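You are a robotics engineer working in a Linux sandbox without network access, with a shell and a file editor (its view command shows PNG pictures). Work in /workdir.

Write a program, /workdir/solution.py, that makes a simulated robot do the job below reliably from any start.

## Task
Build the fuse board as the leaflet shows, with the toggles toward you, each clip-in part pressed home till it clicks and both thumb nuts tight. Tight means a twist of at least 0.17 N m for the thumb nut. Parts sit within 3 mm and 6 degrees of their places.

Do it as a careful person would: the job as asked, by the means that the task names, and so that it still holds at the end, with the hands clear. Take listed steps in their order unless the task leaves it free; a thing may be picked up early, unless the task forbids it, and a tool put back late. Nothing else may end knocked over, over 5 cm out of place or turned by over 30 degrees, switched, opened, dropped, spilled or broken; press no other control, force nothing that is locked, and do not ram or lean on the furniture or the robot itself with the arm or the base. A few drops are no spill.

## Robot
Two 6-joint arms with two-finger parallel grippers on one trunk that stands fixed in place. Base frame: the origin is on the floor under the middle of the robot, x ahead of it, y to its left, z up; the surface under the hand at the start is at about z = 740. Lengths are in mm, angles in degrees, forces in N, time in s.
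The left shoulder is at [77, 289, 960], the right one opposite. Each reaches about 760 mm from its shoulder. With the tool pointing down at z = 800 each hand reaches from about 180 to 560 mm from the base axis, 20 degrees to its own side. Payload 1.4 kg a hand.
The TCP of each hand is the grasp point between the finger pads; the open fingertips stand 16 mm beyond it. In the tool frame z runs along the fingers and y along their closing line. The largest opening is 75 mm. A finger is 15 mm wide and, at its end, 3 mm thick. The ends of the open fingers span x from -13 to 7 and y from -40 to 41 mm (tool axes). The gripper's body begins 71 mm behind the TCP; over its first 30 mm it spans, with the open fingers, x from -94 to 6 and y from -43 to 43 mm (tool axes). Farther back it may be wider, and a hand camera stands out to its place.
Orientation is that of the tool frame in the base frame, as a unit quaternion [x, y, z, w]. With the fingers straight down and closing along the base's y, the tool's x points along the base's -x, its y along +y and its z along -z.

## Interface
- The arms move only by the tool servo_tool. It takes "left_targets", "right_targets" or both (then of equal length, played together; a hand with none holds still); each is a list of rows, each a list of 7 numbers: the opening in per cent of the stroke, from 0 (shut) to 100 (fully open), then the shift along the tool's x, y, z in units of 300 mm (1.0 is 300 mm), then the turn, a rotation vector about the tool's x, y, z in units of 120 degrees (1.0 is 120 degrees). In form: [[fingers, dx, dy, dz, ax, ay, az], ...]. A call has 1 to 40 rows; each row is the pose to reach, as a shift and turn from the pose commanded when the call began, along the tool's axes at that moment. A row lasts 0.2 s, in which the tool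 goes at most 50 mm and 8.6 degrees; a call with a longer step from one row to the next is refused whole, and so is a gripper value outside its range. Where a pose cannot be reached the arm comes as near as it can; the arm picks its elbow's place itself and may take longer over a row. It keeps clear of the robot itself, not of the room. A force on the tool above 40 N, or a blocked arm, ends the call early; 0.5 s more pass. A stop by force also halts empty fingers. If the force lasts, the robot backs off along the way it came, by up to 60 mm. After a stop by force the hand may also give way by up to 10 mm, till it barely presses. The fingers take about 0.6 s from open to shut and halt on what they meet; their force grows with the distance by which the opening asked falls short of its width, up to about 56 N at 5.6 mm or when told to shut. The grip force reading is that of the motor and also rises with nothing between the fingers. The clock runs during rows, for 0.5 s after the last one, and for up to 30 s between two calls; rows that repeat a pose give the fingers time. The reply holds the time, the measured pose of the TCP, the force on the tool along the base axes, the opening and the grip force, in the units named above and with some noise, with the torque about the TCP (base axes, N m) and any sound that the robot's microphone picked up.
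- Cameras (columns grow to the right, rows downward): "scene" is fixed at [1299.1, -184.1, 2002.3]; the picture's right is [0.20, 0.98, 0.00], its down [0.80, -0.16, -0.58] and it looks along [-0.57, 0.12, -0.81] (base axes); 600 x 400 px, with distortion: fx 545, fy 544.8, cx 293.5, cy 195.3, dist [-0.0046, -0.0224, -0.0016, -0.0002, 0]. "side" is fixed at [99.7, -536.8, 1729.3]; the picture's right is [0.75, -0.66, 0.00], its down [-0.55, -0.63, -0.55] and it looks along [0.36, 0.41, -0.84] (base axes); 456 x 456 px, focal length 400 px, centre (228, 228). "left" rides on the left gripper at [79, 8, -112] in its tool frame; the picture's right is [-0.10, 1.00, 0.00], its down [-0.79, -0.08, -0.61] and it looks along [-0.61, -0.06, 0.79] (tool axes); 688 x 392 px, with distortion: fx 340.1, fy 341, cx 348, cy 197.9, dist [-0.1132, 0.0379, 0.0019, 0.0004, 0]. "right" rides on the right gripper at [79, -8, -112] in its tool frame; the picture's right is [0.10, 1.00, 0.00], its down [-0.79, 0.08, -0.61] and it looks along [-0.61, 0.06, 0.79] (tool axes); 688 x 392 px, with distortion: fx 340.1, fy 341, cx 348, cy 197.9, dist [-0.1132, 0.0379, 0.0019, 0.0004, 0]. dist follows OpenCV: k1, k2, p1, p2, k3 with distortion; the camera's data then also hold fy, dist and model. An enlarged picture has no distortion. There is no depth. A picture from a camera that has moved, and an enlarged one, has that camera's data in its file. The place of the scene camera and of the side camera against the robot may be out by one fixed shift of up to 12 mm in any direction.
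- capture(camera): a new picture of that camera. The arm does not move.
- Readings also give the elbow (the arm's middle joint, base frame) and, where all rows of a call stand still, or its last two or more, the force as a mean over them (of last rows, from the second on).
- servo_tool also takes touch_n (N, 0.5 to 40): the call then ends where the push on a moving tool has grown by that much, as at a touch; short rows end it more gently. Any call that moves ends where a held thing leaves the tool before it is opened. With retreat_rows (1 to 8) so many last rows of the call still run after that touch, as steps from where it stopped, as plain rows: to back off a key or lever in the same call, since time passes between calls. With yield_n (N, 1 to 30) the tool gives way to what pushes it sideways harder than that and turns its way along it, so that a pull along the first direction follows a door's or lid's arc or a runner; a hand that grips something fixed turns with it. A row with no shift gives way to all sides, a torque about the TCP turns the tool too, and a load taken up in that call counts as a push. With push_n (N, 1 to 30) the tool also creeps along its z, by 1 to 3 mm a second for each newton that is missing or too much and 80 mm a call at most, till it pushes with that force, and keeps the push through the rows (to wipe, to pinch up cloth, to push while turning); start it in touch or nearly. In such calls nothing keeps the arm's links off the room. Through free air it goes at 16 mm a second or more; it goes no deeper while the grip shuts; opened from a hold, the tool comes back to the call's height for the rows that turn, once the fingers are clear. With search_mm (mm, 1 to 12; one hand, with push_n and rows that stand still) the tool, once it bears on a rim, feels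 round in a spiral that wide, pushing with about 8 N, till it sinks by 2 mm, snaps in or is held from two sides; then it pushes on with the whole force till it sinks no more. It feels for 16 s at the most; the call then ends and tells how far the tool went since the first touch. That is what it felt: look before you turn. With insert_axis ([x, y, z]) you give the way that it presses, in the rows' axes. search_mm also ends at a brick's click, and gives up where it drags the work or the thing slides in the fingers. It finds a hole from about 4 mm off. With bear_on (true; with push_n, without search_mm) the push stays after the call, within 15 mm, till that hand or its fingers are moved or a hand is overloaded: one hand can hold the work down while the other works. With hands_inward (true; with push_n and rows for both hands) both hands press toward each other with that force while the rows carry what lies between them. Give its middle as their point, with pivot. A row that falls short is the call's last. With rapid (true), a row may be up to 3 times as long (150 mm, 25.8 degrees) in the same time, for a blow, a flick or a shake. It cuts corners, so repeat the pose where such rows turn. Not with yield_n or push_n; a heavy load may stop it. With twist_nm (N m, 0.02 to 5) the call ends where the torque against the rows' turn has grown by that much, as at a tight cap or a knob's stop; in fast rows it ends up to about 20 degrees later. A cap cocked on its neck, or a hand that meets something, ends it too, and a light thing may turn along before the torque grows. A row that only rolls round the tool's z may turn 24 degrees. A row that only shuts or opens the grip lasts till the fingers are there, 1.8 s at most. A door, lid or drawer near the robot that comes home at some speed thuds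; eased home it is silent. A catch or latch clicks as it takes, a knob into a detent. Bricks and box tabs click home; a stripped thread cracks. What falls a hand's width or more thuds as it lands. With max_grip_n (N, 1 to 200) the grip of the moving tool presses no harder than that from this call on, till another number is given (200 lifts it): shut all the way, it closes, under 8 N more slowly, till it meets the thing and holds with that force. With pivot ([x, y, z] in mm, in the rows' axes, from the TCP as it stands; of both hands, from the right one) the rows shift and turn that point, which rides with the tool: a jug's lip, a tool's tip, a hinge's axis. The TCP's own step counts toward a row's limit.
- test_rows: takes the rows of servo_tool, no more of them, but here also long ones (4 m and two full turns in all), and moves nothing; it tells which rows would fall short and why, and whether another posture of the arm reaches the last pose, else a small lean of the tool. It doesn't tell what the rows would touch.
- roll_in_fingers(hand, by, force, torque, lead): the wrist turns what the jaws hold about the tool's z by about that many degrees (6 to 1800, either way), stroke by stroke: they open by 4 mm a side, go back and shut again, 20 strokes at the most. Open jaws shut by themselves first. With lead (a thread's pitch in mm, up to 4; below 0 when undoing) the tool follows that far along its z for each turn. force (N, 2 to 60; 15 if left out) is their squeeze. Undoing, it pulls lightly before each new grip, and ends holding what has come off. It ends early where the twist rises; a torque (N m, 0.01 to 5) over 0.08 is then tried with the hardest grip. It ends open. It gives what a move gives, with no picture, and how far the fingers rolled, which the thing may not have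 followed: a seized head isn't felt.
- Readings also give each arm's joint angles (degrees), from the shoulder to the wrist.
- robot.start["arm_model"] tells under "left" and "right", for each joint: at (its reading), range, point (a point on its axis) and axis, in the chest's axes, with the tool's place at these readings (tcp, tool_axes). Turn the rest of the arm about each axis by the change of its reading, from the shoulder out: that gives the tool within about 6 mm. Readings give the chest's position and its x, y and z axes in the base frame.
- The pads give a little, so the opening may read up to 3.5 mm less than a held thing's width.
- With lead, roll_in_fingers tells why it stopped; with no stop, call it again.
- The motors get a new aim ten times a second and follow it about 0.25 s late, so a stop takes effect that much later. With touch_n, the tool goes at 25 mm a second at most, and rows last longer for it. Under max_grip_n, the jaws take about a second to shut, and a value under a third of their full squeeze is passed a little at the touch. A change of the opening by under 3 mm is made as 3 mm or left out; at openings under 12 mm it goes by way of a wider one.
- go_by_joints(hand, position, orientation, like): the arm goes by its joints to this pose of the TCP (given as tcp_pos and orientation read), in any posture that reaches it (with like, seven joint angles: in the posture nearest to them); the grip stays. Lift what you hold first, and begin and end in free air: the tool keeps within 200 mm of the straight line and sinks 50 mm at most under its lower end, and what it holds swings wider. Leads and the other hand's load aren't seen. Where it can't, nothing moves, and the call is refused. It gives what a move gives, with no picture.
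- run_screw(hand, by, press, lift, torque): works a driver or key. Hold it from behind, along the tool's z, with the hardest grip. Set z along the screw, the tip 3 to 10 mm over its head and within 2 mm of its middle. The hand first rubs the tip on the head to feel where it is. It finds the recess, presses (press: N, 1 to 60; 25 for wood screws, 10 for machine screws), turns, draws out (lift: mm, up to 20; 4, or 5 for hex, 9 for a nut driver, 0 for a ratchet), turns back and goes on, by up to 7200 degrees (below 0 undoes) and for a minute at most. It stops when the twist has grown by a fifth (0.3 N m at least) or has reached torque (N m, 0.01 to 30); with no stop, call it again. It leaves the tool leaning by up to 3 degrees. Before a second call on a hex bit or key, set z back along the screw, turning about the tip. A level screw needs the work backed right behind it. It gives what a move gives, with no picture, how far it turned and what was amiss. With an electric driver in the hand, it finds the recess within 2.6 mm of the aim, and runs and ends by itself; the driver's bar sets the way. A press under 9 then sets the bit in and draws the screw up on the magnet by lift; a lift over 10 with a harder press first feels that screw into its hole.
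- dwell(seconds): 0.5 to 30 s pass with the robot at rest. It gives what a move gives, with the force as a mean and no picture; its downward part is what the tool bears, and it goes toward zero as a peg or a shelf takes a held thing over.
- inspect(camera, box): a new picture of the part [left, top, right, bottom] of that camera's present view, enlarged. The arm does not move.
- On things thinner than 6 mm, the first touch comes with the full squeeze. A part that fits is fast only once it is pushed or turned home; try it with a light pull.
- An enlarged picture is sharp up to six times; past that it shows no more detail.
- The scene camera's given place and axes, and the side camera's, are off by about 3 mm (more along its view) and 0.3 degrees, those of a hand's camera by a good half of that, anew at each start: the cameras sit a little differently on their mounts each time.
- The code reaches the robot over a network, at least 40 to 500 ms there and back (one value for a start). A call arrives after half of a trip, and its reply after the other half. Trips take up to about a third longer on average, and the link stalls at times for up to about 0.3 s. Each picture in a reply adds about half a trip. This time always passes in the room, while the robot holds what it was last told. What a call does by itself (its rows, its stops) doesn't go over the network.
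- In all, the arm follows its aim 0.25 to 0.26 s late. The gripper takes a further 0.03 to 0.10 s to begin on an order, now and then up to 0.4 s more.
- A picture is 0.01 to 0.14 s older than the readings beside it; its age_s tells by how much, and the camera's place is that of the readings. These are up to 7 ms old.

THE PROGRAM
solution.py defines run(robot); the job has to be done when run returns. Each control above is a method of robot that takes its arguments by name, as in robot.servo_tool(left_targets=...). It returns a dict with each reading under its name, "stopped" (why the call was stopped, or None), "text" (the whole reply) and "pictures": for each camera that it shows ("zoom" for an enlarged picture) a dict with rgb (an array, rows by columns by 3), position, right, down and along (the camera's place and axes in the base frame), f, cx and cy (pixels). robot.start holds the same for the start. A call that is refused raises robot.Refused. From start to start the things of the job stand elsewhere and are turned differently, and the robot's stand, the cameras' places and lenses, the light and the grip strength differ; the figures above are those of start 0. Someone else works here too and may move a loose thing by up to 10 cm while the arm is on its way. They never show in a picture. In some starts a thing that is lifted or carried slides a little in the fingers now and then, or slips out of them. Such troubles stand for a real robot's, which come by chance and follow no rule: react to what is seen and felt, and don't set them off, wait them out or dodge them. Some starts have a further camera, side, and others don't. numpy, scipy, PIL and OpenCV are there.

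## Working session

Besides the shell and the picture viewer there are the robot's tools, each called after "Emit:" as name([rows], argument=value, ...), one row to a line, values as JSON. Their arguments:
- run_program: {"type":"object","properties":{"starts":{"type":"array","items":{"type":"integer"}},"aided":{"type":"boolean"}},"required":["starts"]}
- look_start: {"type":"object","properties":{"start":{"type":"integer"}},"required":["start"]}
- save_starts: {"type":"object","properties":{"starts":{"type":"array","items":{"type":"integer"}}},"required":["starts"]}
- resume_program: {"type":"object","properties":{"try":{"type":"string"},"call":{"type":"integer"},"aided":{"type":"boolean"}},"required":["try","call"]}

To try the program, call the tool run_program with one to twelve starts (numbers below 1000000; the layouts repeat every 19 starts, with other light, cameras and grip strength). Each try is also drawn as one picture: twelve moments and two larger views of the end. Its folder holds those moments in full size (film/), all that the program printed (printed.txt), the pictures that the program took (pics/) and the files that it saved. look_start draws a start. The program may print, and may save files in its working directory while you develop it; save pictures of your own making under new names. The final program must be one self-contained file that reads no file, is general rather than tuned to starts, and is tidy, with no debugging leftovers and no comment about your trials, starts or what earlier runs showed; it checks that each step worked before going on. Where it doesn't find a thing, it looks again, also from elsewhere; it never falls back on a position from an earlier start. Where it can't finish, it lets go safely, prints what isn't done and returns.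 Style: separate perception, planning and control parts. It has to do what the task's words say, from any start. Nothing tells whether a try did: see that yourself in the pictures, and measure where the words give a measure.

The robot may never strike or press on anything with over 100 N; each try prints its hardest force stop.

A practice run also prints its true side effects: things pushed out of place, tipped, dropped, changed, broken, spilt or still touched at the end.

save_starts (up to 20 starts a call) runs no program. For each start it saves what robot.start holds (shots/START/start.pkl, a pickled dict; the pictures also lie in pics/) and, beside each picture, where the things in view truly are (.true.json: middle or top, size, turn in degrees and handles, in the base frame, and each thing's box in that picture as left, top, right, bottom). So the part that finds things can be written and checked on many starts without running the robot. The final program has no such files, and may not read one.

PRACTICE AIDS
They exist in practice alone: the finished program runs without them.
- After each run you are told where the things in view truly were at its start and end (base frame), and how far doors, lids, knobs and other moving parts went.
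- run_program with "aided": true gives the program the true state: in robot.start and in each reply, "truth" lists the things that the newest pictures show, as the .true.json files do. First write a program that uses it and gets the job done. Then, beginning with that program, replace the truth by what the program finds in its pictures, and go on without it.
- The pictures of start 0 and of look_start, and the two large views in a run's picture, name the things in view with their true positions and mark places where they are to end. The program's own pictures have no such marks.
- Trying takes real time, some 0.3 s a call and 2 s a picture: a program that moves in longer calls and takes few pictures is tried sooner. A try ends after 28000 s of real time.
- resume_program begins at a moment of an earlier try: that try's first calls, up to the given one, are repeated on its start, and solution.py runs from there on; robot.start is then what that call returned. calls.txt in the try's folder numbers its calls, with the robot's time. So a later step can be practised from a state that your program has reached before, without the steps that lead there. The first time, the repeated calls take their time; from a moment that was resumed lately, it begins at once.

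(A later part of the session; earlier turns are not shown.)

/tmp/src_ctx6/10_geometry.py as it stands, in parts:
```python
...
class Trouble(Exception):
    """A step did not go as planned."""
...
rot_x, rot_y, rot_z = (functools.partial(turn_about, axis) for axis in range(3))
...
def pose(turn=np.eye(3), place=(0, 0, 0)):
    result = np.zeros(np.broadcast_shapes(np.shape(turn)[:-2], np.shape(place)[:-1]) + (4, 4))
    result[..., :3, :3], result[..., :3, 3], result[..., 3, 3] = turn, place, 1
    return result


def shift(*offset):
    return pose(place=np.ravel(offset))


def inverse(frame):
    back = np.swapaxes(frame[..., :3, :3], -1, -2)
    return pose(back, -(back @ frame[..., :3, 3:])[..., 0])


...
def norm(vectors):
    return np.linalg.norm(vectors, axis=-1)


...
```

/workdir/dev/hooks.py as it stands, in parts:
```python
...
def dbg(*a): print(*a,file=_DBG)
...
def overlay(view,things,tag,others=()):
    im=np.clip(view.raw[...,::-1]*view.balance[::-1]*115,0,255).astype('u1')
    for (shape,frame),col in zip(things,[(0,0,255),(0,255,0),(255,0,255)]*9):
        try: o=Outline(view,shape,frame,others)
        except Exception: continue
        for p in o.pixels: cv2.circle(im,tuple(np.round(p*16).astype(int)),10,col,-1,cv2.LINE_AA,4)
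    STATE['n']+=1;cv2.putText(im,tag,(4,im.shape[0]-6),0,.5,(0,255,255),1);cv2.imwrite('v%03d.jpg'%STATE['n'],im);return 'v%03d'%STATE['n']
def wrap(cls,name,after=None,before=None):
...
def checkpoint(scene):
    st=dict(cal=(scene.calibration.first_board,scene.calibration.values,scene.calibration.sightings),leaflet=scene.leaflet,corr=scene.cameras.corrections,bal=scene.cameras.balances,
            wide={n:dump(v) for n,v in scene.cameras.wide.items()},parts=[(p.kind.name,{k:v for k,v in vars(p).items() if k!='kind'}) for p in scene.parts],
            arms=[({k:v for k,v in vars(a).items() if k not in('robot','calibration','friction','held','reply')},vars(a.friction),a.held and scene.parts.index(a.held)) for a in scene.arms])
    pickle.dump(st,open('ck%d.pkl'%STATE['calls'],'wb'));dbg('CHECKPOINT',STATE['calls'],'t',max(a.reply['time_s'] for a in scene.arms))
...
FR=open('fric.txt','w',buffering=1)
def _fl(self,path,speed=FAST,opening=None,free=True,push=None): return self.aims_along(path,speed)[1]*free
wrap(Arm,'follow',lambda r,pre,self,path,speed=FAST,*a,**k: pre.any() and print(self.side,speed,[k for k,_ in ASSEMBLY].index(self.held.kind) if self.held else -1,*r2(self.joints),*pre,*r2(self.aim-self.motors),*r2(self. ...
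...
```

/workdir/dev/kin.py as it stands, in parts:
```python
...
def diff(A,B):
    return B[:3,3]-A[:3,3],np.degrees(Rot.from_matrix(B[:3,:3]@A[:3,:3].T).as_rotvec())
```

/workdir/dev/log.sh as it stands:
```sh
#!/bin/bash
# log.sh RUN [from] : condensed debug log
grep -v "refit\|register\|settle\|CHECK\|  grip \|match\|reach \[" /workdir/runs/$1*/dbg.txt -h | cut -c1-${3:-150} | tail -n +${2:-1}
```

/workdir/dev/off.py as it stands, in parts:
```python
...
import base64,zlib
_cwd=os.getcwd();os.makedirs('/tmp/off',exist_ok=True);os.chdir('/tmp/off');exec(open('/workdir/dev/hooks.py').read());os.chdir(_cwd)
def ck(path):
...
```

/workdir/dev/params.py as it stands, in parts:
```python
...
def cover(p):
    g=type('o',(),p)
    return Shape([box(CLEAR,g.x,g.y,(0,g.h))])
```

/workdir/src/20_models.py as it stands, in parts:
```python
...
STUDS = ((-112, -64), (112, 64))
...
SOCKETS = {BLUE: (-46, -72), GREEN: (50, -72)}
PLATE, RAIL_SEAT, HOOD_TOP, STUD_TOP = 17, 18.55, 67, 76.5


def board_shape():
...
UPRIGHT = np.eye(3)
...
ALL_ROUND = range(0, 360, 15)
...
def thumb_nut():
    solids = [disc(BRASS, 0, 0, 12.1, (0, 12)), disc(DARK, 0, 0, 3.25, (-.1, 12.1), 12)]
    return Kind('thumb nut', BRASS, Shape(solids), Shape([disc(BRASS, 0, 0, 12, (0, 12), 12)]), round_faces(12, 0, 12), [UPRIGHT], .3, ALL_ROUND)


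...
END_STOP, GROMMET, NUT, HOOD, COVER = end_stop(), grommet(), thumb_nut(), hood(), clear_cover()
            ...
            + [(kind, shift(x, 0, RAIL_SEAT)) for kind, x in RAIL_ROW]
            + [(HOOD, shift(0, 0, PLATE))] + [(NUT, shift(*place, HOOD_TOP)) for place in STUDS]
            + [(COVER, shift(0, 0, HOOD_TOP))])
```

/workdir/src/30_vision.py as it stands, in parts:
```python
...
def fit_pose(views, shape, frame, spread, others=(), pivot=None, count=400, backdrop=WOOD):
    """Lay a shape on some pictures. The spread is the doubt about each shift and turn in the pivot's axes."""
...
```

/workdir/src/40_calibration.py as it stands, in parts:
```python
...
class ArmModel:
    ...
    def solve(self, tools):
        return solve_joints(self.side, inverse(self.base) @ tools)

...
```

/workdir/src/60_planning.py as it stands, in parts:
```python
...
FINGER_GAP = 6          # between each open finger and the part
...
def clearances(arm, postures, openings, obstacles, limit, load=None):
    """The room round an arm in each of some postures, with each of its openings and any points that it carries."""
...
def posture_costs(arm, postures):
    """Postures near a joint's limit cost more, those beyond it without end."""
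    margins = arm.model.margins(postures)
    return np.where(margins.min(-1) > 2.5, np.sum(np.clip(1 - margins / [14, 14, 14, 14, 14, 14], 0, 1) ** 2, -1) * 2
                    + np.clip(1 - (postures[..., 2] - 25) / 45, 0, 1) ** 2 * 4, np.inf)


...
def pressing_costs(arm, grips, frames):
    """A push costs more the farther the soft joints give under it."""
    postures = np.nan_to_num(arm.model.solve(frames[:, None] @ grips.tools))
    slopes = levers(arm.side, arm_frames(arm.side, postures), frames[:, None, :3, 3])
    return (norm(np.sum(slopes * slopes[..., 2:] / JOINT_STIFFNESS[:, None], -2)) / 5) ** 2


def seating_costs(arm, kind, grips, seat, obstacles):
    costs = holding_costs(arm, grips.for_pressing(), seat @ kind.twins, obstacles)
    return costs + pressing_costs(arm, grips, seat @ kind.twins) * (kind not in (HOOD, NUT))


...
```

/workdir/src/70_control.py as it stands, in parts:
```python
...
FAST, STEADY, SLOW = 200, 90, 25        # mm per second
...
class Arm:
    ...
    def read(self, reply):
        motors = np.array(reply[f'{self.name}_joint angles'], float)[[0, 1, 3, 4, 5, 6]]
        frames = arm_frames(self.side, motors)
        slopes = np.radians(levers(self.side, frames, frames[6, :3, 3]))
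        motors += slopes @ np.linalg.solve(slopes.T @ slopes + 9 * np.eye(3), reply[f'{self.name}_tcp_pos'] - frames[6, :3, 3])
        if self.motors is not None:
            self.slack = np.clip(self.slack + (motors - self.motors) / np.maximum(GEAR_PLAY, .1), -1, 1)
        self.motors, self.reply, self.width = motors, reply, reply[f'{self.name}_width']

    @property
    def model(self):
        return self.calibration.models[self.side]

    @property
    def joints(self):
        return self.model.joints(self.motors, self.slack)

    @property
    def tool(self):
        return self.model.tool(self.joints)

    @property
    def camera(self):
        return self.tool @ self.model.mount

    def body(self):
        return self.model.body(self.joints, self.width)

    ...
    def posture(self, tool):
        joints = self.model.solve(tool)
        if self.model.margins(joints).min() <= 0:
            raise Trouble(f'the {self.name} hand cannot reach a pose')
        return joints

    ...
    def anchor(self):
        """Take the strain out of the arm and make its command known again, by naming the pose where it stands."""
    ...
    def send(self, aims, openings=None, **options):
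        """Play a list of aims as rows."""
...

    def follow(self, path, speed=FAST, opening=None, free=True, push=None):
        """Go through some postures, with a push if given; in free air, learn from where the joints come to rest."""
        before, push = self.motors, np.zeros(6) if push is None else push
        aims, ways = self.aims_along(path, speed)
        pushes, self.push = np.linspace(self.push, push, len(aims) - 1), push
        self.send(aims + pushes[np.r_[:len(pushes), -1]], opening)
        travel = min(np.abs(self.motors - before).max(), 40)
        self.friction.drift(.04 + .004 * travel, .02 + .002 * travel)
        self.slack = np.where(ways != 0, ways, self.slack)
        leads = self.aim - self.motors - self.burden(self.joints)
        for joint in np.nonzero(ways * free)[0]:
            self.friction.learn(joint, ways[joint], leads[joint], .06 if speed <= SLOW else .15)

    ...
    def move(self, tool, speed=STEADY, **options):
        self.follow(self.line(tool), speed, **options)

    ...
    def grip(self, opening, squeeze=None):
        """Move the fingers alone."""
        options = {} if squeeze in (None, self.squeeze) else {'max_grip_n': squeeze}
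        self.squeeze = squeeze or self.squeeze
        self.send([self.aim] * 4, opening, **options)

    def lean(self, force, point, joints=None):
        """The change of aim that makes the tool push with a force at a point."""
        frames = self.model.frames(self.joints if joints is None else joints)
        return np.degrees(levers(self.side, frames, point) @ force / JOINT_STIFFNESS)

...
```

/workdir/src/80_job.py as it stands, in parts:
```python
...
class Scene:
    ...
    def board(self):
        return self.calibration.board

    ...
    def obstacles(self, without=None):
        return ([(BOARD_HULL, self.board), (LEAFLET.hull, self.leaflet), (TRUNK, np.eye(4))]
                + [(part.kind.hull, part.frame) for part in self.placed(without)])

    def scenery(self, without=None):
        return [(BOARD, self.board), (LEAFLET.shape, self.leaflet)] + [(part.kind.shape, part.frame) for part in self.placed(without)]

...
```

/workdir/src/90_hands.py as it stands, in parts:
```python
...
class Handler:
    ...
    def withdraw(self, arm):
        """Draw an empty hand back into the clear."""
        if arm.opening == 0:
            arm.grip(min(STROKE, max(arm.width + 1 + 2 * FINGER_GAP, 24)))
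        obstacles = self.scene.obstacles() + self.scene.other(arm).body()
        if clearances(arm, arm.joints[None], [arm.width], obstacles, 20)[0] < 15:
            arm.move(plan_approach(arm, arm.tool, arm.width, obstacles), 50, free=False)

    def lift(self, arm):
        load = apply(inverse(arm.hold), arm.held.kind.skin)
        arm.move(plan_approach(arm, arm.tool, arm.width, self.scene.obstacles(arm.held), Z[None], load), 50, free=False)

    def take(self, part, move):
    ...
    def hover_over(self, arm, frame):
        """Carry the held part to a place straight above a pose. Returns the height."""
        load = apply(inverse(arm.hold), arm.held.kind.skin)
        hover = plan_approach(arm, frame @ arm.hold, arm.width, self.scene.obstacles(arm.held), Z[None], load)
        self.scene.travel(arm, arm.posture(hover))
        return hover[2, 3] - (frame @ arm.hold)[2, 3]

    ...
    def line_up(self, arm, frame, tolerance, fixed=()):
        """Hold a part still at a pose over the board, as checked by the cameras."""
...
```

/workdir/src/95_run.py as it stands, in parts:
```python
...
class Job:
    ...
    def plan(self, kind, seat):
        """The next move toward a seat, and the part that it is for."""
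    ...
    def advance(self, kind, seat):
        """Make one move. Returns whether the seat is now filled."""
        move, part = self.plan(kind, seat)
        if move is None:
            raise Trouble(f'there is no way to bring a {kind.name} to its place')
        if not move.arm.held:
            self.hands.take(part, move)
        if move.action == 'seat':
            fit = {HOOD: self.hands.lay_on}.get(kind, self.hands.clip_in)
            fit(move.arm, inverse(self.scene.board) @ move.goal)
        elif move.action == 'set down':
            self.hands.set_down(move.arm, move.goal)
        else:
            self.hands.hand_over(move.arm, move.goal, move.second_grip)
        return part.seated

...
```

```bash
cd /workdir
python3 - <<'EOF'
import re
def sub(f,a,b):
    s=open(f).read();assert s.count(a)==1,(f,a,s.count(a));open(f,'w').write(s.replace(a,b))
sub('src/20_models.py',"PLATE, RAIL_SEAT, HOOD_TOP, STUD_TOP = 17, 18.55, 67, 76.5\n","PLATE, RAIL_SEAT, HOOD_TOP, STUD_TOP = 17, 18.55, 67, 76.5\nTHREAD_LENGTH, THREAD_PITCH, TIGHT = 6, 1, .17          # mm, mm and N m\n")
sub('src/20_models.py',"[UPRIGHT], .3, ALL_ROUND)","[UPRIGHT], .3, ALL_ROUND, 25)")
sub('src/20_models.py',"shift(*place, HOOD_TOP)) for place in STUDS","shift(*place, HOOD_TOP + 2)) for place in STUDS")
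sub('src/60_planning.py',"""    return costs + pressing_costs(arm, grips, seat @ kind.twins) * (kind not in (HOOD, NUT))
""","""    if kind is NUT:
        return costs + 20 / np.maximum(np.sum(costs < costs.min(0) + 2, 0), 1)
    return costs + pressing_costs(arm, grips, seat @ kind.twins) * (kind is not HOOD)
""")
open('src/60_planning.py','a').write('''

def plan_stroke(arm, frame, obstacles):
    """The held nut's poses, five degrees apart, along the longest clockwise turn that the arm can give it."""
    frames = frame @ pose(rot_z(-np.arange(0, 720, 5)))
    postures = arm.model.solve(frames @ arm.hold)
    costs = posture_costs(arm, postures)
    able = costs < min(costs.min() + 2, 9)
    able[able] = clearances(arm, postures[able], [arm.width, arm.width + 2 * FINGER_GAP], obstacles, 3) > 0
    smooth = np.abs(np.diff(postures, axis=0, prepend=postures[:1])).max(1) < 20
    runs = [list(run) for good, run in itertools.groupby(range(len(frames)), lambda index: able[index] and smooth[index]) if good]
    longest = max(runs, key=len, default=[])
    if len(longest) < 9:
        raise Trouble('the thumb nut cannot be turned with this grip')
    return frames[longest[:42]]
''')
sub('src/70_control.py',"def follow(self, path, speed=FAST, opening=None, free=True, push=None):","def follow(self, path, speed=FAST, opening=None, free=True, push=None, **options):")
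sub('src/70_control.py',"self.send(aims + pushes[np.r_[:len(pushes), -1]], opening)","self.send(aims + pushes[np.r_[:len(pushes), -1]], opening, **options)")
sub('src/70_control.py',"""    def body(self):
""","""    @property
    def torque(self):
        \"\"\"How hard the tool is kept from turning clockwise about the vertical, in N m.\"\"\"
        return self.reply[f'{self.name}_wrist_torque'][2]

    def body(self):
""")
open('src/90_hands.py','a').write('''
    def start_nut(self, arm, stroke):
        """Set the held nut on its stud, give it one stroke, and try it with a light pull."""
        above, stroke = (shift((THREAD_LENGTH + height) * Z) @ stroke for height in (8, 0))
        self.line_up(arm, shift(self.hover_over(arm, above[0]) * Z) @ above[0], 3.5, self.cameras.fixed)
        arm.move(above[0] @ arm.hold, 40)
        self.line_up(arm, above[0], 1.4)
        down = arm.lean(-3 * Z, stroke[0, :3, 3])
        arm.move(stroke[0] @ arm.hold, SLOW, free=False, push=down)
        for piece in np.array_split(stroke[1:], len(stroke) // 8):
            down = arm.lean(-3 * Z, stroke[0, :3, 3], arm.posture(piece[-1] @ arm.hold))
            arm.follow([arm.posture(frame @ arm.hold) for frame in piece], STEADY, free=False, push=down)
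        height = arm.tool[2, 3]
        arm.move(shift(4 * Z) @ stroke[-1] @ arm.hold, SLOW, free=False, push=-down)
        caught = arm.tool[2, 3] - height < 5
        arm.anchor()
        if not caught:
            self.lift(arm)
            raise Trouble('the thumb nut did not catch its thread')

    @staticmethod
    def take_again(arm, tools):
        """Open the fingers round a nut, turn back to the first of some tool poses, and shut them."""
        arm.grip(24 + 2 * FINGER_GAP + 3)
        nearest = np.argmin(norm(arm.model.solve(tools) - arm.joints))
        arm.follow([arm.posture(tool) for tool in tools[nearest::-1]])
        arm.grip(0, NUT.squeeze)

    def screw_on(self, arm, seat):
        """Run a nut down by strokes till it stalls. The grip is set to slip well before the thread would strip."""
        scene, part = self.scene, arm.held
        stroke = plan_stroke(arm, scene.board @ seat, scene.obstacles(part))
        self.start_nut(arm, stroke)
        part.frame, part.seated, arm.held = scene.board @ seat, True, None
        turns, idle, twist = 5 * len(stroke) / 360, [], 0
        while twist < 1.5 * TIGHT and turns < 2 * THREAD_LENGTH / THREAD_PITCH:
            tools = shift(max(THREAD_LENGTH - turns * THREAD_PITCH, 0) * Z) @ stroke @ arm.hold
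            self.take_again(arm, tools)
            turns += 5 * len(stroke) / 360
            try:
                arm.follow([arm.posture(tool) for tool in tools[1:]], free=False, twist_nm=TIGHT)
                idle.append(arm.torque)
                arm.follow([arm.joints], SLOW, free=False)
            except Trouble:
                arm.anchor()
                twist = self.tighten(arm, tools) - np.median(idle or [0])
        arm.grip(24 + 2 * FINGER_GAP + 3)
        self.withdraw(arm)
        if twist < 1.5 * TIGHT:
            raise Trouble('the thumb nut does not get tight')

    def tighten(self, arm, tools):
        """Twist a stalled nut slowly till the fingers slip. Returns the greatest torque felt."""
        tools, torques = tools[max(0, len(tools) // 2 - 5):][:10], [0]
        self.take_again(arm, tools)
        try:
            for tool in tools[1:]:
                arm.follow([arm.posture(tool)], SLOW, free=False)
                torques.append(arm.torque)
        except Trouble:
            pass
        arm.anchor()
        return max(torques)
''')
sub('src/95_run.py',"{HOOD: self.hands.lay_on}","{HOOD: self.hands.lay_on, NUT: self.hands.screw_on}")
sub('dev/hooks.py',"def _fl(self,path,speed=FAST,opening=None,free=True,push=None):","def _fl(self,path,speed=FAST,opening=None,free=True,push=None,**k):")
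open('dev/hooks.py','a').write('''def _sn(self,arm,stroke): STATE['seat']=(self.scene.board[:3,:3],stroke[0]);checkpoint(self.scene);dbg('    stroke',len(stroke)*5)
wrap(Handler,'start_nut',lambda r,pre,self,arm,stroke: STATE.pop('seat') and None,_sn)
wrap(Handler,'tighten',lambda r,pre,self,arm,tools: dbg('    tighten',r))
wrap(Handler,'take_again',None,lambda arm,tools: dbg('    again',arm.torque,arm.width,arm.reply[arm.name+'_ft_force'],(arm.tool@inverse(arm.hold))[2,3].round(1)));Handler.take_again=staticmethod(Handler.take_again)
def _so(r,pre,self,arm,seat):
    v=self.cameras.take(arm.name);fit=fit_pose([v],NUT.shape,self.scene.board@seat,(.5,.5,3,.1,.1,.1),self.scene.scenery(pre));dbg('    nut seen',(inverse(self.scene.board@seat)@fit.frame)[:3,3],fit.score,overlay(v,[(NUT.shape,fit.frame)],'n'))
wrap(Handler,'screw_on',_so,lambda self,arm,seat:arm.held)
''')
EOF
cat dev/det.py dev/par.sh dev/plan.py; ls dev/data
python3 dev/resume.py runs/013*/ck82.pkl "VERB=0;STEPS=[17,16]" && dev/build.sh dev/hooks.py dev/exp12.py dev/blob.py dev/tail.py
```

```text
exec(open('/workdir/dev/tools.py').read())
CORE=np.array([(x,y,TABLE) for x in np.linspace(240,700,20) for y in np.linspace(-480,480,41)])
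def rebalance(V,B):
    known=[(BOARD_HULL,B),(TRUNK,np.eye(4))]
    for name in {v.name for v in V}:
        bal=wood_balance(np.vstack([v.lookup(v.raw,v.project(CORE[Swatch(v,known).at(CORE)!=UNSEEN])).reshape(-1,3) for v in V if v.name==name]))
        for v in V:
            if v.name==name: v.balance=bal
ORDER=[HOOD,RED_SWITCH,BLUE_SWITCH,PURPLE_BREAKER,ORANGE_BREAKER,GREEN_BREAKER,YELLOW_BREAKER,GREEN_BAR,BLUE_BAR,BLACK_BREAKER,GROMMET,NUT,END_STOP,COVER]
if __name__=='__main__':
  for s in map(int,sys.argv[1:]):
    V,B=survey_data(s);t=time.time()
    if os.environ.get('NOSIDE'): V=[v for v in V if v.name!='side']
    rebalance(V,B);S=Survey(V,[(BOARD_HULL,B),(TRUNK,np.eye(4))])
    LF=find_leaflet(S.best_views(LEAFLET.shape,B@shift(0,225,0),5),B);S.accept(LEAFLET,LF);area=B[:2,3:]+[[-300,400],[-600,600]]
    print(s,(LF[:2,3]-B[:2,3]).round(),round(heading(LF[:3,0])),'%.0fs'%(time.time()-t),end=' ');found=[(LEAFLET,LF)]
    R=S.find_all([k for k,_ in ASSEMBLY],area);found+=[r[:2] for r in R]
    for k in ORDER:
        tr=true_of(s,k);txt=[]
        for kk,T,sc in R:
            if kk is not k: continue
            m=apply(T,k.shape.middle);e=min([norm(m-t['centre']) for t in tr]) if tr else -1
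            txt.append('%d'%(sc*100)+('(%d%s)'%(e,'!!!'*int(e>8)) if e>5 else ''))
        txt+=['NONE']*(COUNT[k]-len(txt))
        if os.environ.get('FP'): txt.append('f%d'%(S.find(k,area)[0]*100))
        print(k.name[:2]+k.name.split()[-1][:2],'/'.join(txt),end=' ')
    print('%.0fs'%(time.time()-t),flush=True);pickle.dump([(k.name,T) for k,T in found],open(f'dev/data/found{s}.pkl','wb'))
    v=View(pickle.load(open(f'shots/{s}/start.pkl','rb'))['pictures']['scene']);v.frame=V[0].frame;v.balance=V[0].balance;im=bgr(v)
    for k,T in found: wire(im,v,k.hull if k is not LEAFLET else k.shape,T,(0,0,255) if k in(COVER,NUT,LEAFLET) else (0,255,0))
    cv2.imwrite(f'/tmp/lab{s}.png',im)
#!/bin/bash
export OMP_NUM_THREADS=1 OPENBLAS_NUM_THREADS=1
(python3 $1 1 0 3 4 7 8 > /tmp/l1.txt 2>&1 & python3 $1 9 10 14 15 17 > /tmp/l2.txt 2>&1; wait); cat /tmp/l1.txt /tmp/l2.txt
exec(open('/workdir/dev/tools.py').read())
KN={k.name:k for k in KINDS+[LEAFLET]}
class FA:
    def __init__(s,name,model): s.name=name;s.side=SIDES[name];s.model=model;s.home=solve_joints(s.side,pose(pointing_down(20*s.side),(290,400*s.side,985)));s.joints=s.home;s.opening=75
def world(s):
    L=pickle.load(open(f'dev/data/{s}.pkl','rb'));_,B,vals=L[-1];C=Calibration(B);models,_=C.unpack(vals)
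    F=[(KN[n],T) for n,T in pickle.load(open(f'dev/data/found{s}.pkl','rb'))]
    return [FA(n,models[SIDES[n]]) for n in SIDES],B,F[0][1],[Part(k,T) for k,T in F[1:]]
if __name__=='__main__':
  for s in map(int,sys.argv[1:]):
    arms,B,LF,parts=world(s);area=B[:2,3:]+[[-300,400],[-600,600]];t0=time.time();txt=[]
    obs=lambda w:[(BOARD_HULL,B),(LEAFLET.hull,LF),(TRUNK,np.eye(4))]+[(p.kind.hull,p.frame) for p in parts if p is not w]
    for kind,seat in ASSEMBLY:
        seat=B@seat;line=kind.name[:2]+kind.name.split()[-1][:2]+':';cands=[p for p in parts if p.kind is kind and not p.seated]
        if not cands: txt.append(line+'absent');continue
        held=None
        for it in range(4):
            ms=[]
            for p in cands:
                tk=[held] if held else [Options.at(a,kind,grips_of(kind),p.frame,obs(p)) for a in arms]
                m=plan_move(kind,tk,arms,seat,area,obs(p))
                if m: ms.append((m.cost,m,p))
            if not ms: line+='FAIL(%d,%d)'%tuple(cands[0].middle[:2])+('nogrip' if not any(len(t.frames) for t in tk) else '');p=cands[0];break
            c,m,p=min(ms,key=lambda m:m[0]);cands=[p];line+='%s%s%.0f'%(m.arm.name[0].upper(),m.action.split()[-1][0],c);p.frame=m.goal;held=None
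            if m.action=='seat': break
            if m.action=='hand over':
                g=m.second_grip;held=Options(arms[m.arm is arms[0]],Grips(g.tools[None],np.array([g.widths]),np.array([g.costs])),m.goal[None],np.array([[g.costs]]))
        p.frame=seat;p.seated=True;txt.append(line)
    print(s,' '.join(txt),'%.0fs'%(time.time()-t0),flush=True)
0.pkl
1.pkl
10.pkl
11.pkl
12.pkl
13.pkl
14.pkl
15.pkl
16.pkl
17.pkl
18.pkl
2.pkl
3.pkl
4.pkl
5.pkl
6.pkl
7.pkl
8.pkl
9.pkl
found0.pkl
found1.pkl
found10.pkl
found14.pkl
found15.pkl
found17.pkl
found3.pkl
found4.pkl
found7.pkl
found8.pkl
found9.pkl
2352 solution.py
```

```bash
cd /workdir && (OMP_NUM_THREADS=1 OPENBLAS_NUM_THREADS=1 NOSIDE=1 nohup python3 dev/det.py 2 5 6 11 12 13 16 18 > /tmp/det_new.txt 2>&1 &) ; sleep 1; echo ok
```

```text
ok
```

Emit:
resume_program(try="013_start0", call=82, aided=true)

```text
start 0: the program ran to its end; ended at 1441 s after 506 calls; force stops 0; side effects: none; picture: runs/044_start0/film.png
truly, at the start (base frame, mm): fuse board hood middle [681.0, 383.0, 772.0], turned -62.0 degrees; red toggle main switch middle [704.0, -395.0, 758.0], turned 148.0 degrees; blue toggle safety switch middle [370.0, -521.0, 758.0], turned -96.0 degrees; green toggle breaker middle [506.0, -345.0, 776.0], turned -84.0 degrees; orange toggle breaker middle [446.0, -208.0, 776.0], turned -77.0 degrees; black toggle breaker middle [481.0, -397.0, 776.0], turned -81.0 degrees; black toggle breaker middle [588.0, -390.0, 776.0], turned -90.0 degrees; purple toggle breaker middle [438.0, -269.0, 776.0], turned -67.0 degrees; yellow toggle breaker middle [462.0, -446.0, 776.0], turned -97.0 degrees; end stop middle [600.0, -248.0, 745.0], turned -64.0 degrees; end stop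 middle [532.0, -199.0, 745.0], turned 172.0 degrees; blue terminal bar middle [273.0, -298.0, 747.0], turned -94.0 degrees; green terminal bar middle [338.0, -160.0, 747.0], turned -74.0 degrees; cable grommet middle [292.0, 272.0, 752.0], turned 15.0 degrees; cable grommet middle [250.0, 376.0, 752.0], turned 55.0 degrees; cable grommet middle [357.0, 4.0, 752.0], turned 35.0 degrees
truly, at the end (base frame, mm): fuse board hood middle [681.0, 383.0, 772.0], turned -62.0 degrees; red toggle main switch middle [704.0, -395.0, 758.0], turned 148.0 degrees; blue toggle safety switch middle [370.0, -521.0, 758.0], turned -96.0 degrees; green toggle breaker middle [506.0, -345.0, 776.0], turned -84.0 degrees; orange toggle breaker middle [446.0, -208.0, 776.0], turned -77.0 degrees; black toggle breaker middle [481.0, -397.0, 776.0], turned -81.0 degrees; black toggle breaker middle [588.0, -390.0, 776.0], turned -90.0 degrees; purple toggle breaker middle [438.0, -269.0, 776.0], turned -67.0 degrees; yellow toggle breaker middle [462.0, -446.0, 776.0], turned -97.0 degrees; end stop middle [600.0, -248.0, 745.0], turned -64.0 degrees; end stop middle [532.0, -199.0, 745.0], turned 172.0 degrees; blue terminal bar middle [273.0, -298.0, 747.0], turned -94.0 degrees; green terminal bar middle [338.0, -160.0, 747.0], turned -74.0 degrees; cable grommet middle [292.0, 272.0, 752.0], turned 15.0 degrees; cable grommet middle [250.0, 376.0, 752.0], turned 55.0 degrees; cable grommet middle [357.0, 4.0, 752.0], turned 35.0 degrees
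```

```bash
cd /workdir && dev/log.sh 044 1 170; cat /tmp/det_new.txt
```

```text
STEP 16 thumb nut
MOVE thumb nut left seat 3.4 at [361. 321.] grip [-0.2  0.  19.7] [ 0.1  0.  -1. ] [1.  0.  0.1] 24 goal [419.4 111.9 808.9] 5s
    stroke 210
    measured [-0.8  0.4 55.  -0.2  2.1  0.2]
    at [ 0.3 -2.3 12.6 -0.4  0.2  0.1] [-1.0, 0.6, 1.5] [ 18.  29. 105.  44.  81. 114.]
    measured [ 0.1 -2.9 12.6 -0.2 -1.6  0.2]
    measured [-1.3 -0.6 13.6  0.3  0.1  0.2]
    at [-0.5  0.2  6.1  0.1  0.2 -0.1] [-0.2, 1.3, 6.8] 
    at [  0.   -1.    7.5   0.1   0.2 155.2] [2.7, -1.6, -7.4] 
    anchor [2.7, -1.6, -7.4] clicks 0
    again 0.02 22.5 [1.0, -0.2, -2.2] 815.9
      said[119] stopped in row 4 (left hand): the torque grew by the amount asked; the commanded pose is now the measured one
    anchor [3.2, -1.4, 2.3] clicks 0
    again 0.06 24.2 [0.6, 1.1, 0.6] 813.6
    anchor [-5.9, 3.0, -2.4] clicks 0
    tighten 0.09
    again 0.03 22.8 [-0.2, 0.4, 0.2] 813.8
      said[138] stopped in row 5 (left hand): the torque grew by the amount asked; the commanded pose is now the measured one
    anchor [3.0, -0.9, 3.0] clicks 0
    again 0.07 23.5 [-1.8, 0.6, 0.6] 813.5
    anchor [-4.1, 2.7, -0.2] clicks 0
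    tighten 0.1
    again -0.01 23.0 [0.0, 0.9, 0.8] 814.4
    again 0.05 22.8 [3.4, -1.5, 0.3] 812.5
      said[164] stopped in row 5 (left hand): the torque grew by the amount asked; the commanded pose is now the measured one
    anchor [2.6, -1.5, 2.7] clicks 0
    again 0.04 24.2 [-0.5, -0.1, 1.1] 812.5
    anchor [-7.2, 4.0, -1.1] clicks 0
    tighten 0.11
    again -0.02 22.8 [-0.4, -0.6, 1.2] 812.1
    again 0.06 23.7 [3.4, -1.6, 0.7] 811.6
      said[190] stopped in row 5 (left hand): the torque grew by the amount asked; the commanded pose is now the measured one
    anchor [3.1, -2.3, 3.6] clicks 0
    again 0.06 23.9 [-2.5, 0.0, 0.5] 810.4
    anchor [4.4, -2.6, 6.1] clicks 0
    tighten 0.09
    again 0.04 23.7 [-0.5, 0.1, 0.2] 811.7
      said[209] stopped in row 5 (left hand): the torque grew by the amount asked; the commanded pose is now the measured one
    anchor [3.6, -2.3, 2.3] clicks 0
    again 0.06 24.4 [-1.4, 0.2, 0.3] 810.4
    anchor [-5.0, 2.5, -0.6] clicks 0
    tighten 0.11
    again 0.0 23.0 [-0.4, -0.1, 0.5] 811.8
    again 0.09 23.9 [3.1, -2.0, 0.4] 809.7
      said[235] stopped in row 7 (left hand): the torque grew by the amount asked; the commanded pose is now the measured one
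    anchor [3.4, -0.4, 1.8] clicks 0
    again 0.1 22.8 [-1.2, 1.1, -0.2] 809.3
    anchor [5.1, -2.9, -1.6] clicks 0
    tighten 0.11
    again 0.03 22.8 [0.0, -0.9, -0.6] 809.2
    again 0.05 23.7 [4.0, -2.0, -0.6] 808.5
    again 0.03 23.7 [3.4, -2.7, -0.7] 808.8
    again 0.02 23.5 [2.8, -1.6, -0.1] 808.0
      said[275] stopped in row 4 (left hand): the torque grew by the amount asked; the commanded pose is now the measured one
    anchor [2.2, -0.5, 3.2] clicks 0
    again 0.09 23.9 [-1.1, -0.2, 1.1] 809.5
    anchor [5.2, -3.3, 0.8] clicks 0
    tighten 0.1
    again 0.03 23.7 [0.5, -0.5, 0.1] 808.8
      said[294] stopped in row 5 (left hand): the torque grew by the amount asked; the commanded pose is now the measured one
    anchor [3.6, -0.7, 1.8] clicks 0
    again 0.08 24.2 [-1.6, 1.4, 0.1] 809.1
    anchor [-0.5, 0.4, 1.5] clicks 0
    tighten 0.1
    again 0.02 22.8 [-0.8, 0.1, 0.7] 809.0
    again 0.07 23.2 [3.4, -1.0, -0.2] 809.2
      said[320] stopped in row 5 (left hand): the torque grew by the amount asked; the commanded pose is now the measured one
    anchor [3.1, -1.1, 2.3] clicks 0
    again 0.1 23.9 [-1.9, 0.6, 0.3] 808.5
    anchor [-3.0, 2.1, 0.6] clicks 0
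    tighten 0.21
    again 0.05 23.0 [-0.1, -0.1, 0.1] 808.8
      said[339] stopped in row 5 (left hand): the torque grew by the amount asked; the commanded pose is now the measured one
    anchor [3.9, -1.0, 2.1] clicks 0
    again 0.19 23.9 [-0.6, -0.5, 0.4] 807.6
    anchor [-4.1, 2.3, 0.7] clicks 0
    tighten 0.46
    nut seen [0.6 0.4 2.8] 0.807252952537163 v011
STEP 17 thumb nut
MOVE thumb nut right seat 5.2 at [377. 262.] grip [ 7.1  0.  18.7] [-0.7  0.  -0.7] [ 0.7  0.  -0.7] 24 goal [ 548.3 -111.6  809. ] 2s
    stroke 90
    measured [ 8.6 -4.  50.4  0.  -0.5 -0.2]
    measured [-1.6 -1.1 55.4  2.5  1.   0.3]
    at [-1.3  0.3 13.8  0.4  0.2  0.1] [-3.3, -1.9, 1.0] [ 20.  31. 114. -17.  85.  -2.]
    measured [-2.4 -0.1 13.8  4.5  2.6  0.3]
    measured [ 0.6 -1.5 12.8 -0.   0.2 -0.2]
    measured [ 0.3 -1.1 13.2  0.  -0.1 -0.1]
    at [-1.2  1.8  6.2  0.5  0.2 -0. ] [1.1, -0.8, 5.8] 
    at [  1.9  -0.2   6.9   0.4  -0.4 -84.7] [-4.3, -6.1, -2.6] 
    anchor [-4.3, -6.1, -2.6] clicks 0
    again 0.0 23.2 [2.8, 1.2, -0.1] 816.6
    again -0.02 22.3 [-1.3, -1.8, -0.6] 819.3
      said[409] stopped in row 12 (right hand): the torque grew by the amount asked; the commanded pose is now the measured one
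    anchor [1.5, 3.5, 2.5] clicks 0
    again -0.02 22.5 [-1.3, 0.4, 1.3] 815.2
    anchor [-4.1, -4.3, 1.0] clicks 0
    tighten 0.13
    again 0.01 23.9 [1.5, 0.5, -0.3] 814.7
    again 0.04 22.3 [0.1, 0.8, 1.1] 814.8
    again 0.05 22.8 [-2.2, -3.0, 0.1] 813.3
    again 0.03 22.5 [-1.6, -2.4, 0.3] 814.6
      said[442] stopped in row 11 (right hand): the torque grew by the amount asked; the commanded pose is now the measured one
    anchor [0.9, 0.8, 3.2] clicks 0
    again 0.06 22.5 [-1.8, -1.2, 0.8] 813.3
    anchor [-4.9, -4.8, -0.4] clicks 0
    tighten 0.15
    again 0.04 23.9 [-0.1, 0.0, 0.5] 812.6
      said[460] stopped in row 10 (right hand): the torque grew by the amount asked; the commanded pose is now the measured one
    anchor [1.2, 3.3, 3.6] clicks 0
    again 0.03 22.5 [-2.0, -0.4, 1.7] 814.2
    anchor [-4.6, -5.6, -0.6] clicks 0
    tighten 0.13
    again 0.02 23.9 [0.5, 0.9, 0.6] 812.3
    again 0.05 22.3 [1.7, 1.7, -0.2] 813.5
    again 0.01 22.5 [-3.7, -3.7, 0.3] 813.8
    again 0.04 23.0 [-7.0, -6.4, -0.2] 812.7
    again 0.05 23.2 [0.3, -1.8, -0.1] 812.6
    again 0.05 23.7 [-4.5, -5.6, 0.6] 812.2
    again 0.06 23.7 [-4.6, -5.2, 0.0] 812.7
    again 0.03 23.9 [-2.0, -2.6, -1.2] 812.3
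    again 0.02 23.9 [-2.7, -3.3, -1.0] 810.8
    again -0.01 22.5 [-5.5, -5.3, -0.4] 811.2
    again 0.05 22.3 [-5.3, -4.9, -0.1] 811.1
    again 0.0 22.5 [-1.3, -1.9, -0.4] 811.5
    again 0.03 23.0 [-1.6, -2.1, 0.0] 810.7
    again 0.04 23.0 [-1.0, -2.9, 0.7] 811.0
    again 0.05 23.2 [-6.6, -7.4, -0.3] 810.1
    again 0.07 23.7 [-6.7, -6.5, -0.5] 808.4
      said[553] stopped in row 14 (right hand): the torque grew by the amount asked; the commanded pose is now the measured one
    anchor [2.4, 3.9, 2.4] clicks 0
    again 0.07 23.9 [-2.3, -1.2, 1.2] 808.0
    anchor [-3.9, -4.7, 0.9] clicks 0
    tighten 0.12
    again 0.05 23.9 [0.6, 0.5, -0.1] 809.0
      said[571] stopped in row 10 (right hand): the torque grew by the amount asked; the commanded pose is now the measured one
    anchor [1.1, 1.8, 2.4] clicks 0
    again -0.04 22.5 [-2.1, -0.4, 1.1] 810.0
    anchor [-3.2, -5.9, 0.1] clicks 0
    tighten 0.36
    nut seen [0.3 0.1 3. ] 0.5582500391485268 v026
2 [275. -52.] -89 1s hoho 74 resw 64 blsw 66 pubr 59 orbr 66 grbr 56 yebr 69 grba 52 blba 62 blbr 73/57 grgr 78/68/67 thnu 64/63 enst 67(6)/65 clco 58 15s
5 [256. -46.] -88 1s hoho 68 resw 62 blsw 65 pubr 66 orbr 69 grbr 68 yebr 53 grba 63 blba 63 blbr 61/61 grgr 79/60/58 thnu 76/73 enst 72/69 clco 56 13s
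6 [ 259. -178.] -88 1s hoho 70 resw 72 blsw 71 pubr 63 orbr 64 grbr 60 yebr 50 grba 59 blba NONE blbr 58/59 grgr 63/61/58 thnu 70/67 enst 78/39 clco 60 16s
11 [247.  24.] -95 1s hoho 57 resw 70 blsw 79 pubr 57 orbr 68 grbr 58 yebr 50 grba 60 blba 49 blbr 54/48(20!!!) grgr 69/68/61 thnu 79/74 enst 73/67 clco 57 19s
12 [ 245. -137.] -85 1s hoho 63 resw 74 blsw 66 pubr 65 orbr 74 grbr 68 yebr 62 grba 57 blba 56 blbr 61/59 grgr 86/67/58 thnu 74/60 enst 62/55 clco 55 11s
13 [204. -81.] -88 1s hoho 68 resw 50 blsw 64 pubr 64 orbr 65 grbr 56(5) yebr 45 grba 62 blba 55(7) blbr 47/52 grgr 68/67/64 thnu 79/70 enst 73/67 clco 59 23s
16 [256. -55.] -89 1s hoho 62 resw 66 blsw 67 pubr 74 orbr 76 grbr 68 yebr 62 grba 63 blba 48 blbr 62/61 grgr 79/64/53 thnu 87/77 enst 62/57 clco 54 11s
18 [263. -52.] -90 1s hoho 73 resw 55 blsw 57 pubr 67 orbr 60 grbr 64 yebr 60 grba 56 blba 43 blbr 66/51 grgr 77/69/67 thnu 74/71 enst 62/56 clco 56 15s
```

```bash
cd /workdir && cat > dev/sub.py <<'EOF'
def sub(f,a,b):
    f=f if '/' in f else __import__('glob').glob('/workdir/src/%s*'%f)[0]
    s=open(f).read();assert s.count(a)==1,(f,a,s.count(a));open(f,'w').write(s.replace(a,b))
def between(f,a,b,new):
    f=f if '/' in f else __import__('glob').glob('/workdir/src/%s*'%f)[0]
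    s=open(f).read();assert s.count(a)==1,(f,a,s.count(a));i=s.index(a);j=s.index(b,i+1) if b else len(s);open(f,'w').write(s[:i]+new+s[j:])
EOF
python3 - <<'EOF'
exec(open('dev/sub.py').read())
between('90',"        turns, idle, twist = 5","    def tighten",'''        turns, idle, twist = 5 * len(stroke) / 360, [], 0
        while twist < 1.5 * TIGHT and turns < 2 * THREAD_LENGTH / THREAD_PITCH:
            tools = shift(max(THREAD_LENGTH - turns * THREAD_PITCH, 0) * Z) @ stroke @ arm.hold
            self.take_again(arm, tools)
            try:
                arm.follow([arm.posture(tool) for tool in tools[1:]], free=False, twist_nm=2 * TIGHT)
                idle.append(arm.torque)
            except Trouble:
                arm.anchor()
            done = np.argmin(norm(arm.model.solve(tools) - arm.joints)) + 1
            turns += 5 * done / 360
            if done < len(tools) - 1 or turns * THREAD_PITCH > THREAD_LENGTH + .5:
                twist, turns = self.tighten(arm, tools) - min(np.median(idle or [0]), .1), turns + .1
        arm.grip(24 + 2 * FINGER_GAP + 3)
        self.withdraw(arm)
        if twist < 1.5 * TIGHT:
            raise Trouble('the thumb nut does not get tight')

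''')
sub('dev/plan.py',"s.opening=75","s.opening=75;s.held=None")
EOF
export OMP_NUM_THREADS=1 OPENBLAS_NUM_THREADS=1; (python3 dev/plan.py 0 1 2 3 4 5 6 7 8 9 > /tmp/p1.txt 2>&1 & python3 dev/plan.py 10 11 12 13 14 15 16 17 18 > /tmp/p2.txt 2>&1; wait); cat /tmp/p1.txt /tmp/p2.txt
```

```text
Still running in the background as job /tmp/bash_jobs.1000/10d8479138fc (pid 8497).
```

```bash
cd /workdir; cat /tmp/p1.txt /tmp/p2.txt; ps aux | grep plan.py | grep -v grep | wc -l
```

```text
0 blba:Ro6Ls2 grba:Lo7Rs2 grgr:Ls5 grgr:Ls6 grgr:Rs6 enst:Rd9Ls7 resw:Rd6Ls2 blsw:Rs5 grbr:Rs4 orbr:Rs4 blbr:Rs5 blbr:Rd5Rs4 pubr:Rs3 yebr:Rs3 enst:Rd9Rs6 hoho:Ls5 thnu:Ls3 thnu:Rs5 clco:Ls3 105s
1 blba:Ro6Ls3 grba:Ro11Ls7 grgr:Ls6 grgr:Rs7 grgr:Ld6Rs3 enst:Rd13Ls6 resw:Rd6Ls2 blsw:Rd7Ls3 grbr:Rs4 orbr:Rs4 blbr:Rs3 blbr:Rd4Rs3 pubr:Rs3 yebr:Rd5Rs2 enst:FAIL(615,-25)nogrip hoho:Ls4 thnu:Ls3 thnu:Rs6 clco:Rd5Rs2 90s
2 blba:Ro6Ls2 grba:Ro7Ls3 grgr:Ls4 grgr:Ls5 grgr:Ls6 enst:Ld8Ls6 resw:Ld5Ls1 blsw:Rd7Rs5 grbr:Rd5Ls3 orbr:Rd6Rs4 blbr:Rs5 blbr:Rd7Rs4 pubr:Rs4 yebr:Rd5Rs3 enst:FAIL(679,-143)nogrip hoho:FAIL(708,386)nogrip thnu:Ls3 thnu:Ld9Rs6 clco:Ls3 88s
3 blba:Ro11Ld7Ls2 grba:Ro9Ls7 grgr:Ls6 grgr:Ls8 grgr:Ld13Rs7 enst:Ld7Ls6 resw:FAIL(776,-393)nogrip blsw:Rd7Rs5 grbr:Rs6 orbr:Rs5 blbr:Rd6Rs5 blbr:Rd6Rs4 pubr:Rs4 yebr:Rd6Rs3 enst:Rs7 hoho:Ld10Ls2 thnu:Ls4 thnu:Rs6 clco:Ls5 90s
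4 blba:absent grba:Ro10Ld7Rs1 grgr:Ls6 grgr:Rs5 grgr:Rs5 enst:Ld7Ls5 resw:Ro8Ls4 blsw:Rd5Rs3 grbr:Rs4 orbr:Rs4 blbr:Rs3 blbr:Rs3 pubr:Rs2 yebr:Rd5Rs2 enst:FAIL(628,-48)nogrip hoho:Ls4 thnu:Ls3 thnu:Ld7Rs5 clco:Ls4 65s
5 blba:Ro6Ls2 grba:Ro9Ls5 grgr:Ls5 grgr:Ls6 grgr:Ld7Rs5 enst:FAIL(633,0)nogrip resw:Ro6Ls2 blsw:Rd6Ls2 grbr:Rd5Rs4 orbr:Rs4 blbr:Rd5Rs4 blbr:Rd6Rs4 pubr:Rs3 yebr:Rd4Rs3 enst:FAIL(638,-81)nogrip hoho:Lo11Rs2 thnu:Ls3 thnu:Rs6 clco:Ls4 86s
6 blba:absent grba:Ro11Ld8Rs1 grgr:Ls5 grgr:Ls6 grgr:Ls8 enst:Rd5Ls1 resw:Rd7Rs5 blsw:Rd11Rs4 grbr:Rs4 orbr:Rs4 blbr:Rs4 blbr:Rs4 pubr:Rs3 yebr:Rd5Rs3 enst:Rd13Rs6 hoho:Ls3 thnu:Ls3 thnu:Ls14 clco:Ls3 59s
7 blba:Ro6Ls2 grba:Ro8Ls4 grgr:Ls6 grgr:Ls7 grgr:Ls8 enst:Rd14Ls7 resw:Ls2 blsw:Rd10Rs6 grbr:Rd7Ls5 orbr:Rs6 blbr:Rs6 blbr:Rd7Rs5 pubr:Rs5 yebr:Rd8Rs5 enst:FAIL(720,-30)nogrip hoho:FAIL(773,391)nogrip thnu:Ls3 thnu:Ld9Rs6 clco:Ls4 67s
8 blba:Ro10Ls2 grba:Ro9Ls5 grgr:Ls5 grgr:Ls6 grgr:Ls7 enst:Rd8Ls6 resw:Ro6Ls2 blsw:Rd8Rs5 grbr:Rd5Rs4 orbr:Rs4 blbr:Rs4 blbr:Rs4 pubr:Rd4Rs3 yebr:Rd4Rs3 enst:FAIL(659,76)nogrip hoho:Ls3 thnu:Ls3 thnu:Ld10Rs8 clco:Rs3 75s
9 blba:Ro7Ls2 grba:Ro9Ls5 grgr:Ls6 grgr:Ls7 grgr:FAIL(681,76)nogrip enst:Ld8Ls6 resw:FAIL(792,-389)nogrip blsw:Rs7 grbr:Rs7 orbr:Rs6 blbr:Rd7Rs5 blbr:Rd8Rs5 pubr:Rs5 yebr:Rd7Rs5 enst:FAIL(677,-205)nogrip hoho:FAIL(768,413)nogrip thnu:Ls4 thnu:Ld9Rs6 clco:Ls5 66s
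10 blba:Lo7Rs3 grba:Ro11Ld8Rs1 grgr:Rs5 grgr:Rs6 grgr:Ld6Rs3 enst:Rd12Rs6 resw:Rd9Rs4 blsw:FAIL(732,-564)nogrip grbr:Rs2 orbr:Rs2 blbr:Rs2 blbr:Rs2 pubr:Rs2 yebr:Rd4Rs2 enst:Rd15Rs6 hoho:Ls3 thnu:Ls4 thnu:Rs5 clco:Rs2 105s
11 blba:Ro7Ls3 grba:Ro10Ls8 grgr:Ls6 grgr:Rs5 grgr:Rs5 enst:Rd12Ls6 resw:Rd6Rs2 blsw:Rd6Rs4 grbr:Rs4 orbr:Rs3 blbr:Rs3 blbr:Rd4Rs3 pubr:Rs2 yebr:Rd4Rs2 enst:FAIL(656,-11)nogrip hoho:Ls3 thnu:Ls4 thnu:Rs5 clco:Ls4 79s
12 blba:Lo7Rs3 grba:Ro11Ld8Rs1 grgr:Rs5 grgr:Rs6 grgr:Rs7 enst:Rd8Rs6 resw:Rs2 blsw:Rd7Rs4 grbr:Rs3 orbr:Rs2 blbr:Rs4 blbr:Rd4Rs2 pubr:Rs2 yebr:Rd4Rs2 enst:FAIL(642,-131)nogrip hoho:FAIL(763,290)nogrip thnu:Ls4 thnu:Rs5 clco:Ld4Rs3 75s
13 blba:Ro7Ls2 grba:Lo8Rs2 grgr:Ls5 grgr:Ls6 grgr:Ld7Rs5 enst:Ld7Ls5 resw:Ro6Ls2 blsw:Rd5Ls2 grbr:Rs4 orbr:Rs4 blbr:Rs4 blbr:Rs3 pubr:Rs5 yebr:Rd4Rs3 enst:Rd14Rs6 hoho:Ls3 thnu:Ls3 thnu:Ld11Rs5 clco:Ls3 80s
14 blba:FAIL(798,-372)nogrip grba:Ro9Ld6Rs1 grgr:Ls6 grgr:Ls7 grgr:Rs6 enst:Rd6Ls1 resw:Ro9Ls3 blsw:Rd6Rs4 grbr:Rs3 orbr:Rs3 blbr:Rs3 blbr:Rd4Rs2 pubr:Rs2 yebr:Rd4Rs2 enst:Rd8Rs6 hoho:Ls3 thnu:Ls3 thnu:Rs5 clco:Ls4 87s
15 blba:Lo7Rs3 grba:FAIL(785,-428)nogrip grgr:Ls6 grgr:Ld7Rs5 grgr:Ld7Rs4 enst:Rd9Rs7 resw:Ro6Ls3 blsw:Rs4 grbr:Rs4 orbr:Rs3 blbr:Rs3 blbr:Rd5Rs3 pubr:Rs2 yebr:Rd4Rs2 enst:Rd8Rs6 hoho:Ls5 thnu:Ls3 thnu:Rs5 clco:Ls4 98s
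16 blba:FAIL(701,-497)nogrip grba:Ro11Ld8Rs1 grgr:Rs5 grgr:Rs5 grgr:Ld6Rs3 enst:Ld7Ls6 resw:Rd8Rs4 blsw:Rs6 grbr:Rs2 orbr:Rs3 blbr:Rs2 blbr:Rd3Rs2 pubr:Rs2 yebr:Rs6 enst:FAIL(661,38)nogrip hoho:Lo7Rs1 thnu:Ls4 thnu:Rs6 clco:Ls5 75s
17 blba:Ro7Ls2 grba:Ro8Ls3 grgr:Ls4 grgr:Ls7 grgr:FAIL(645,-16)nogrip enst:Ld8Ls6 resw:FAIL(753,-282)nogrip blsw:Rs5 grbr:Rs5 orbr:Rs5 blbr:Rd6Rs4 blbr:Rs4 pubr:Rs4 yebr:Rd5Rs3 enst:Rs8 hoho:Ls4 thnu:Ls3 thnu:Ls7 clco:Ls3 56s
18 blba:Ro9Ld6Ls1 grba:Ro7Ls2 grgr:Ls3 grgr:Ls4 grgr:Ls5 enst:Ld7Ls5 resw:Ld11Rd4Ls1 blsw:Rs6 grbr:Rd3Ls2 orbr:Rd4Ls2 blbr:Rd5Ls3 blbr:Rs5 pubr:Rs4 yebr:Rd6Rs4 enst:Rd9Rs7 hoho:FAIL(640,457)nogrip thnu:Ls3 thnu:Rs6 clco:Ls2 97s
0
```

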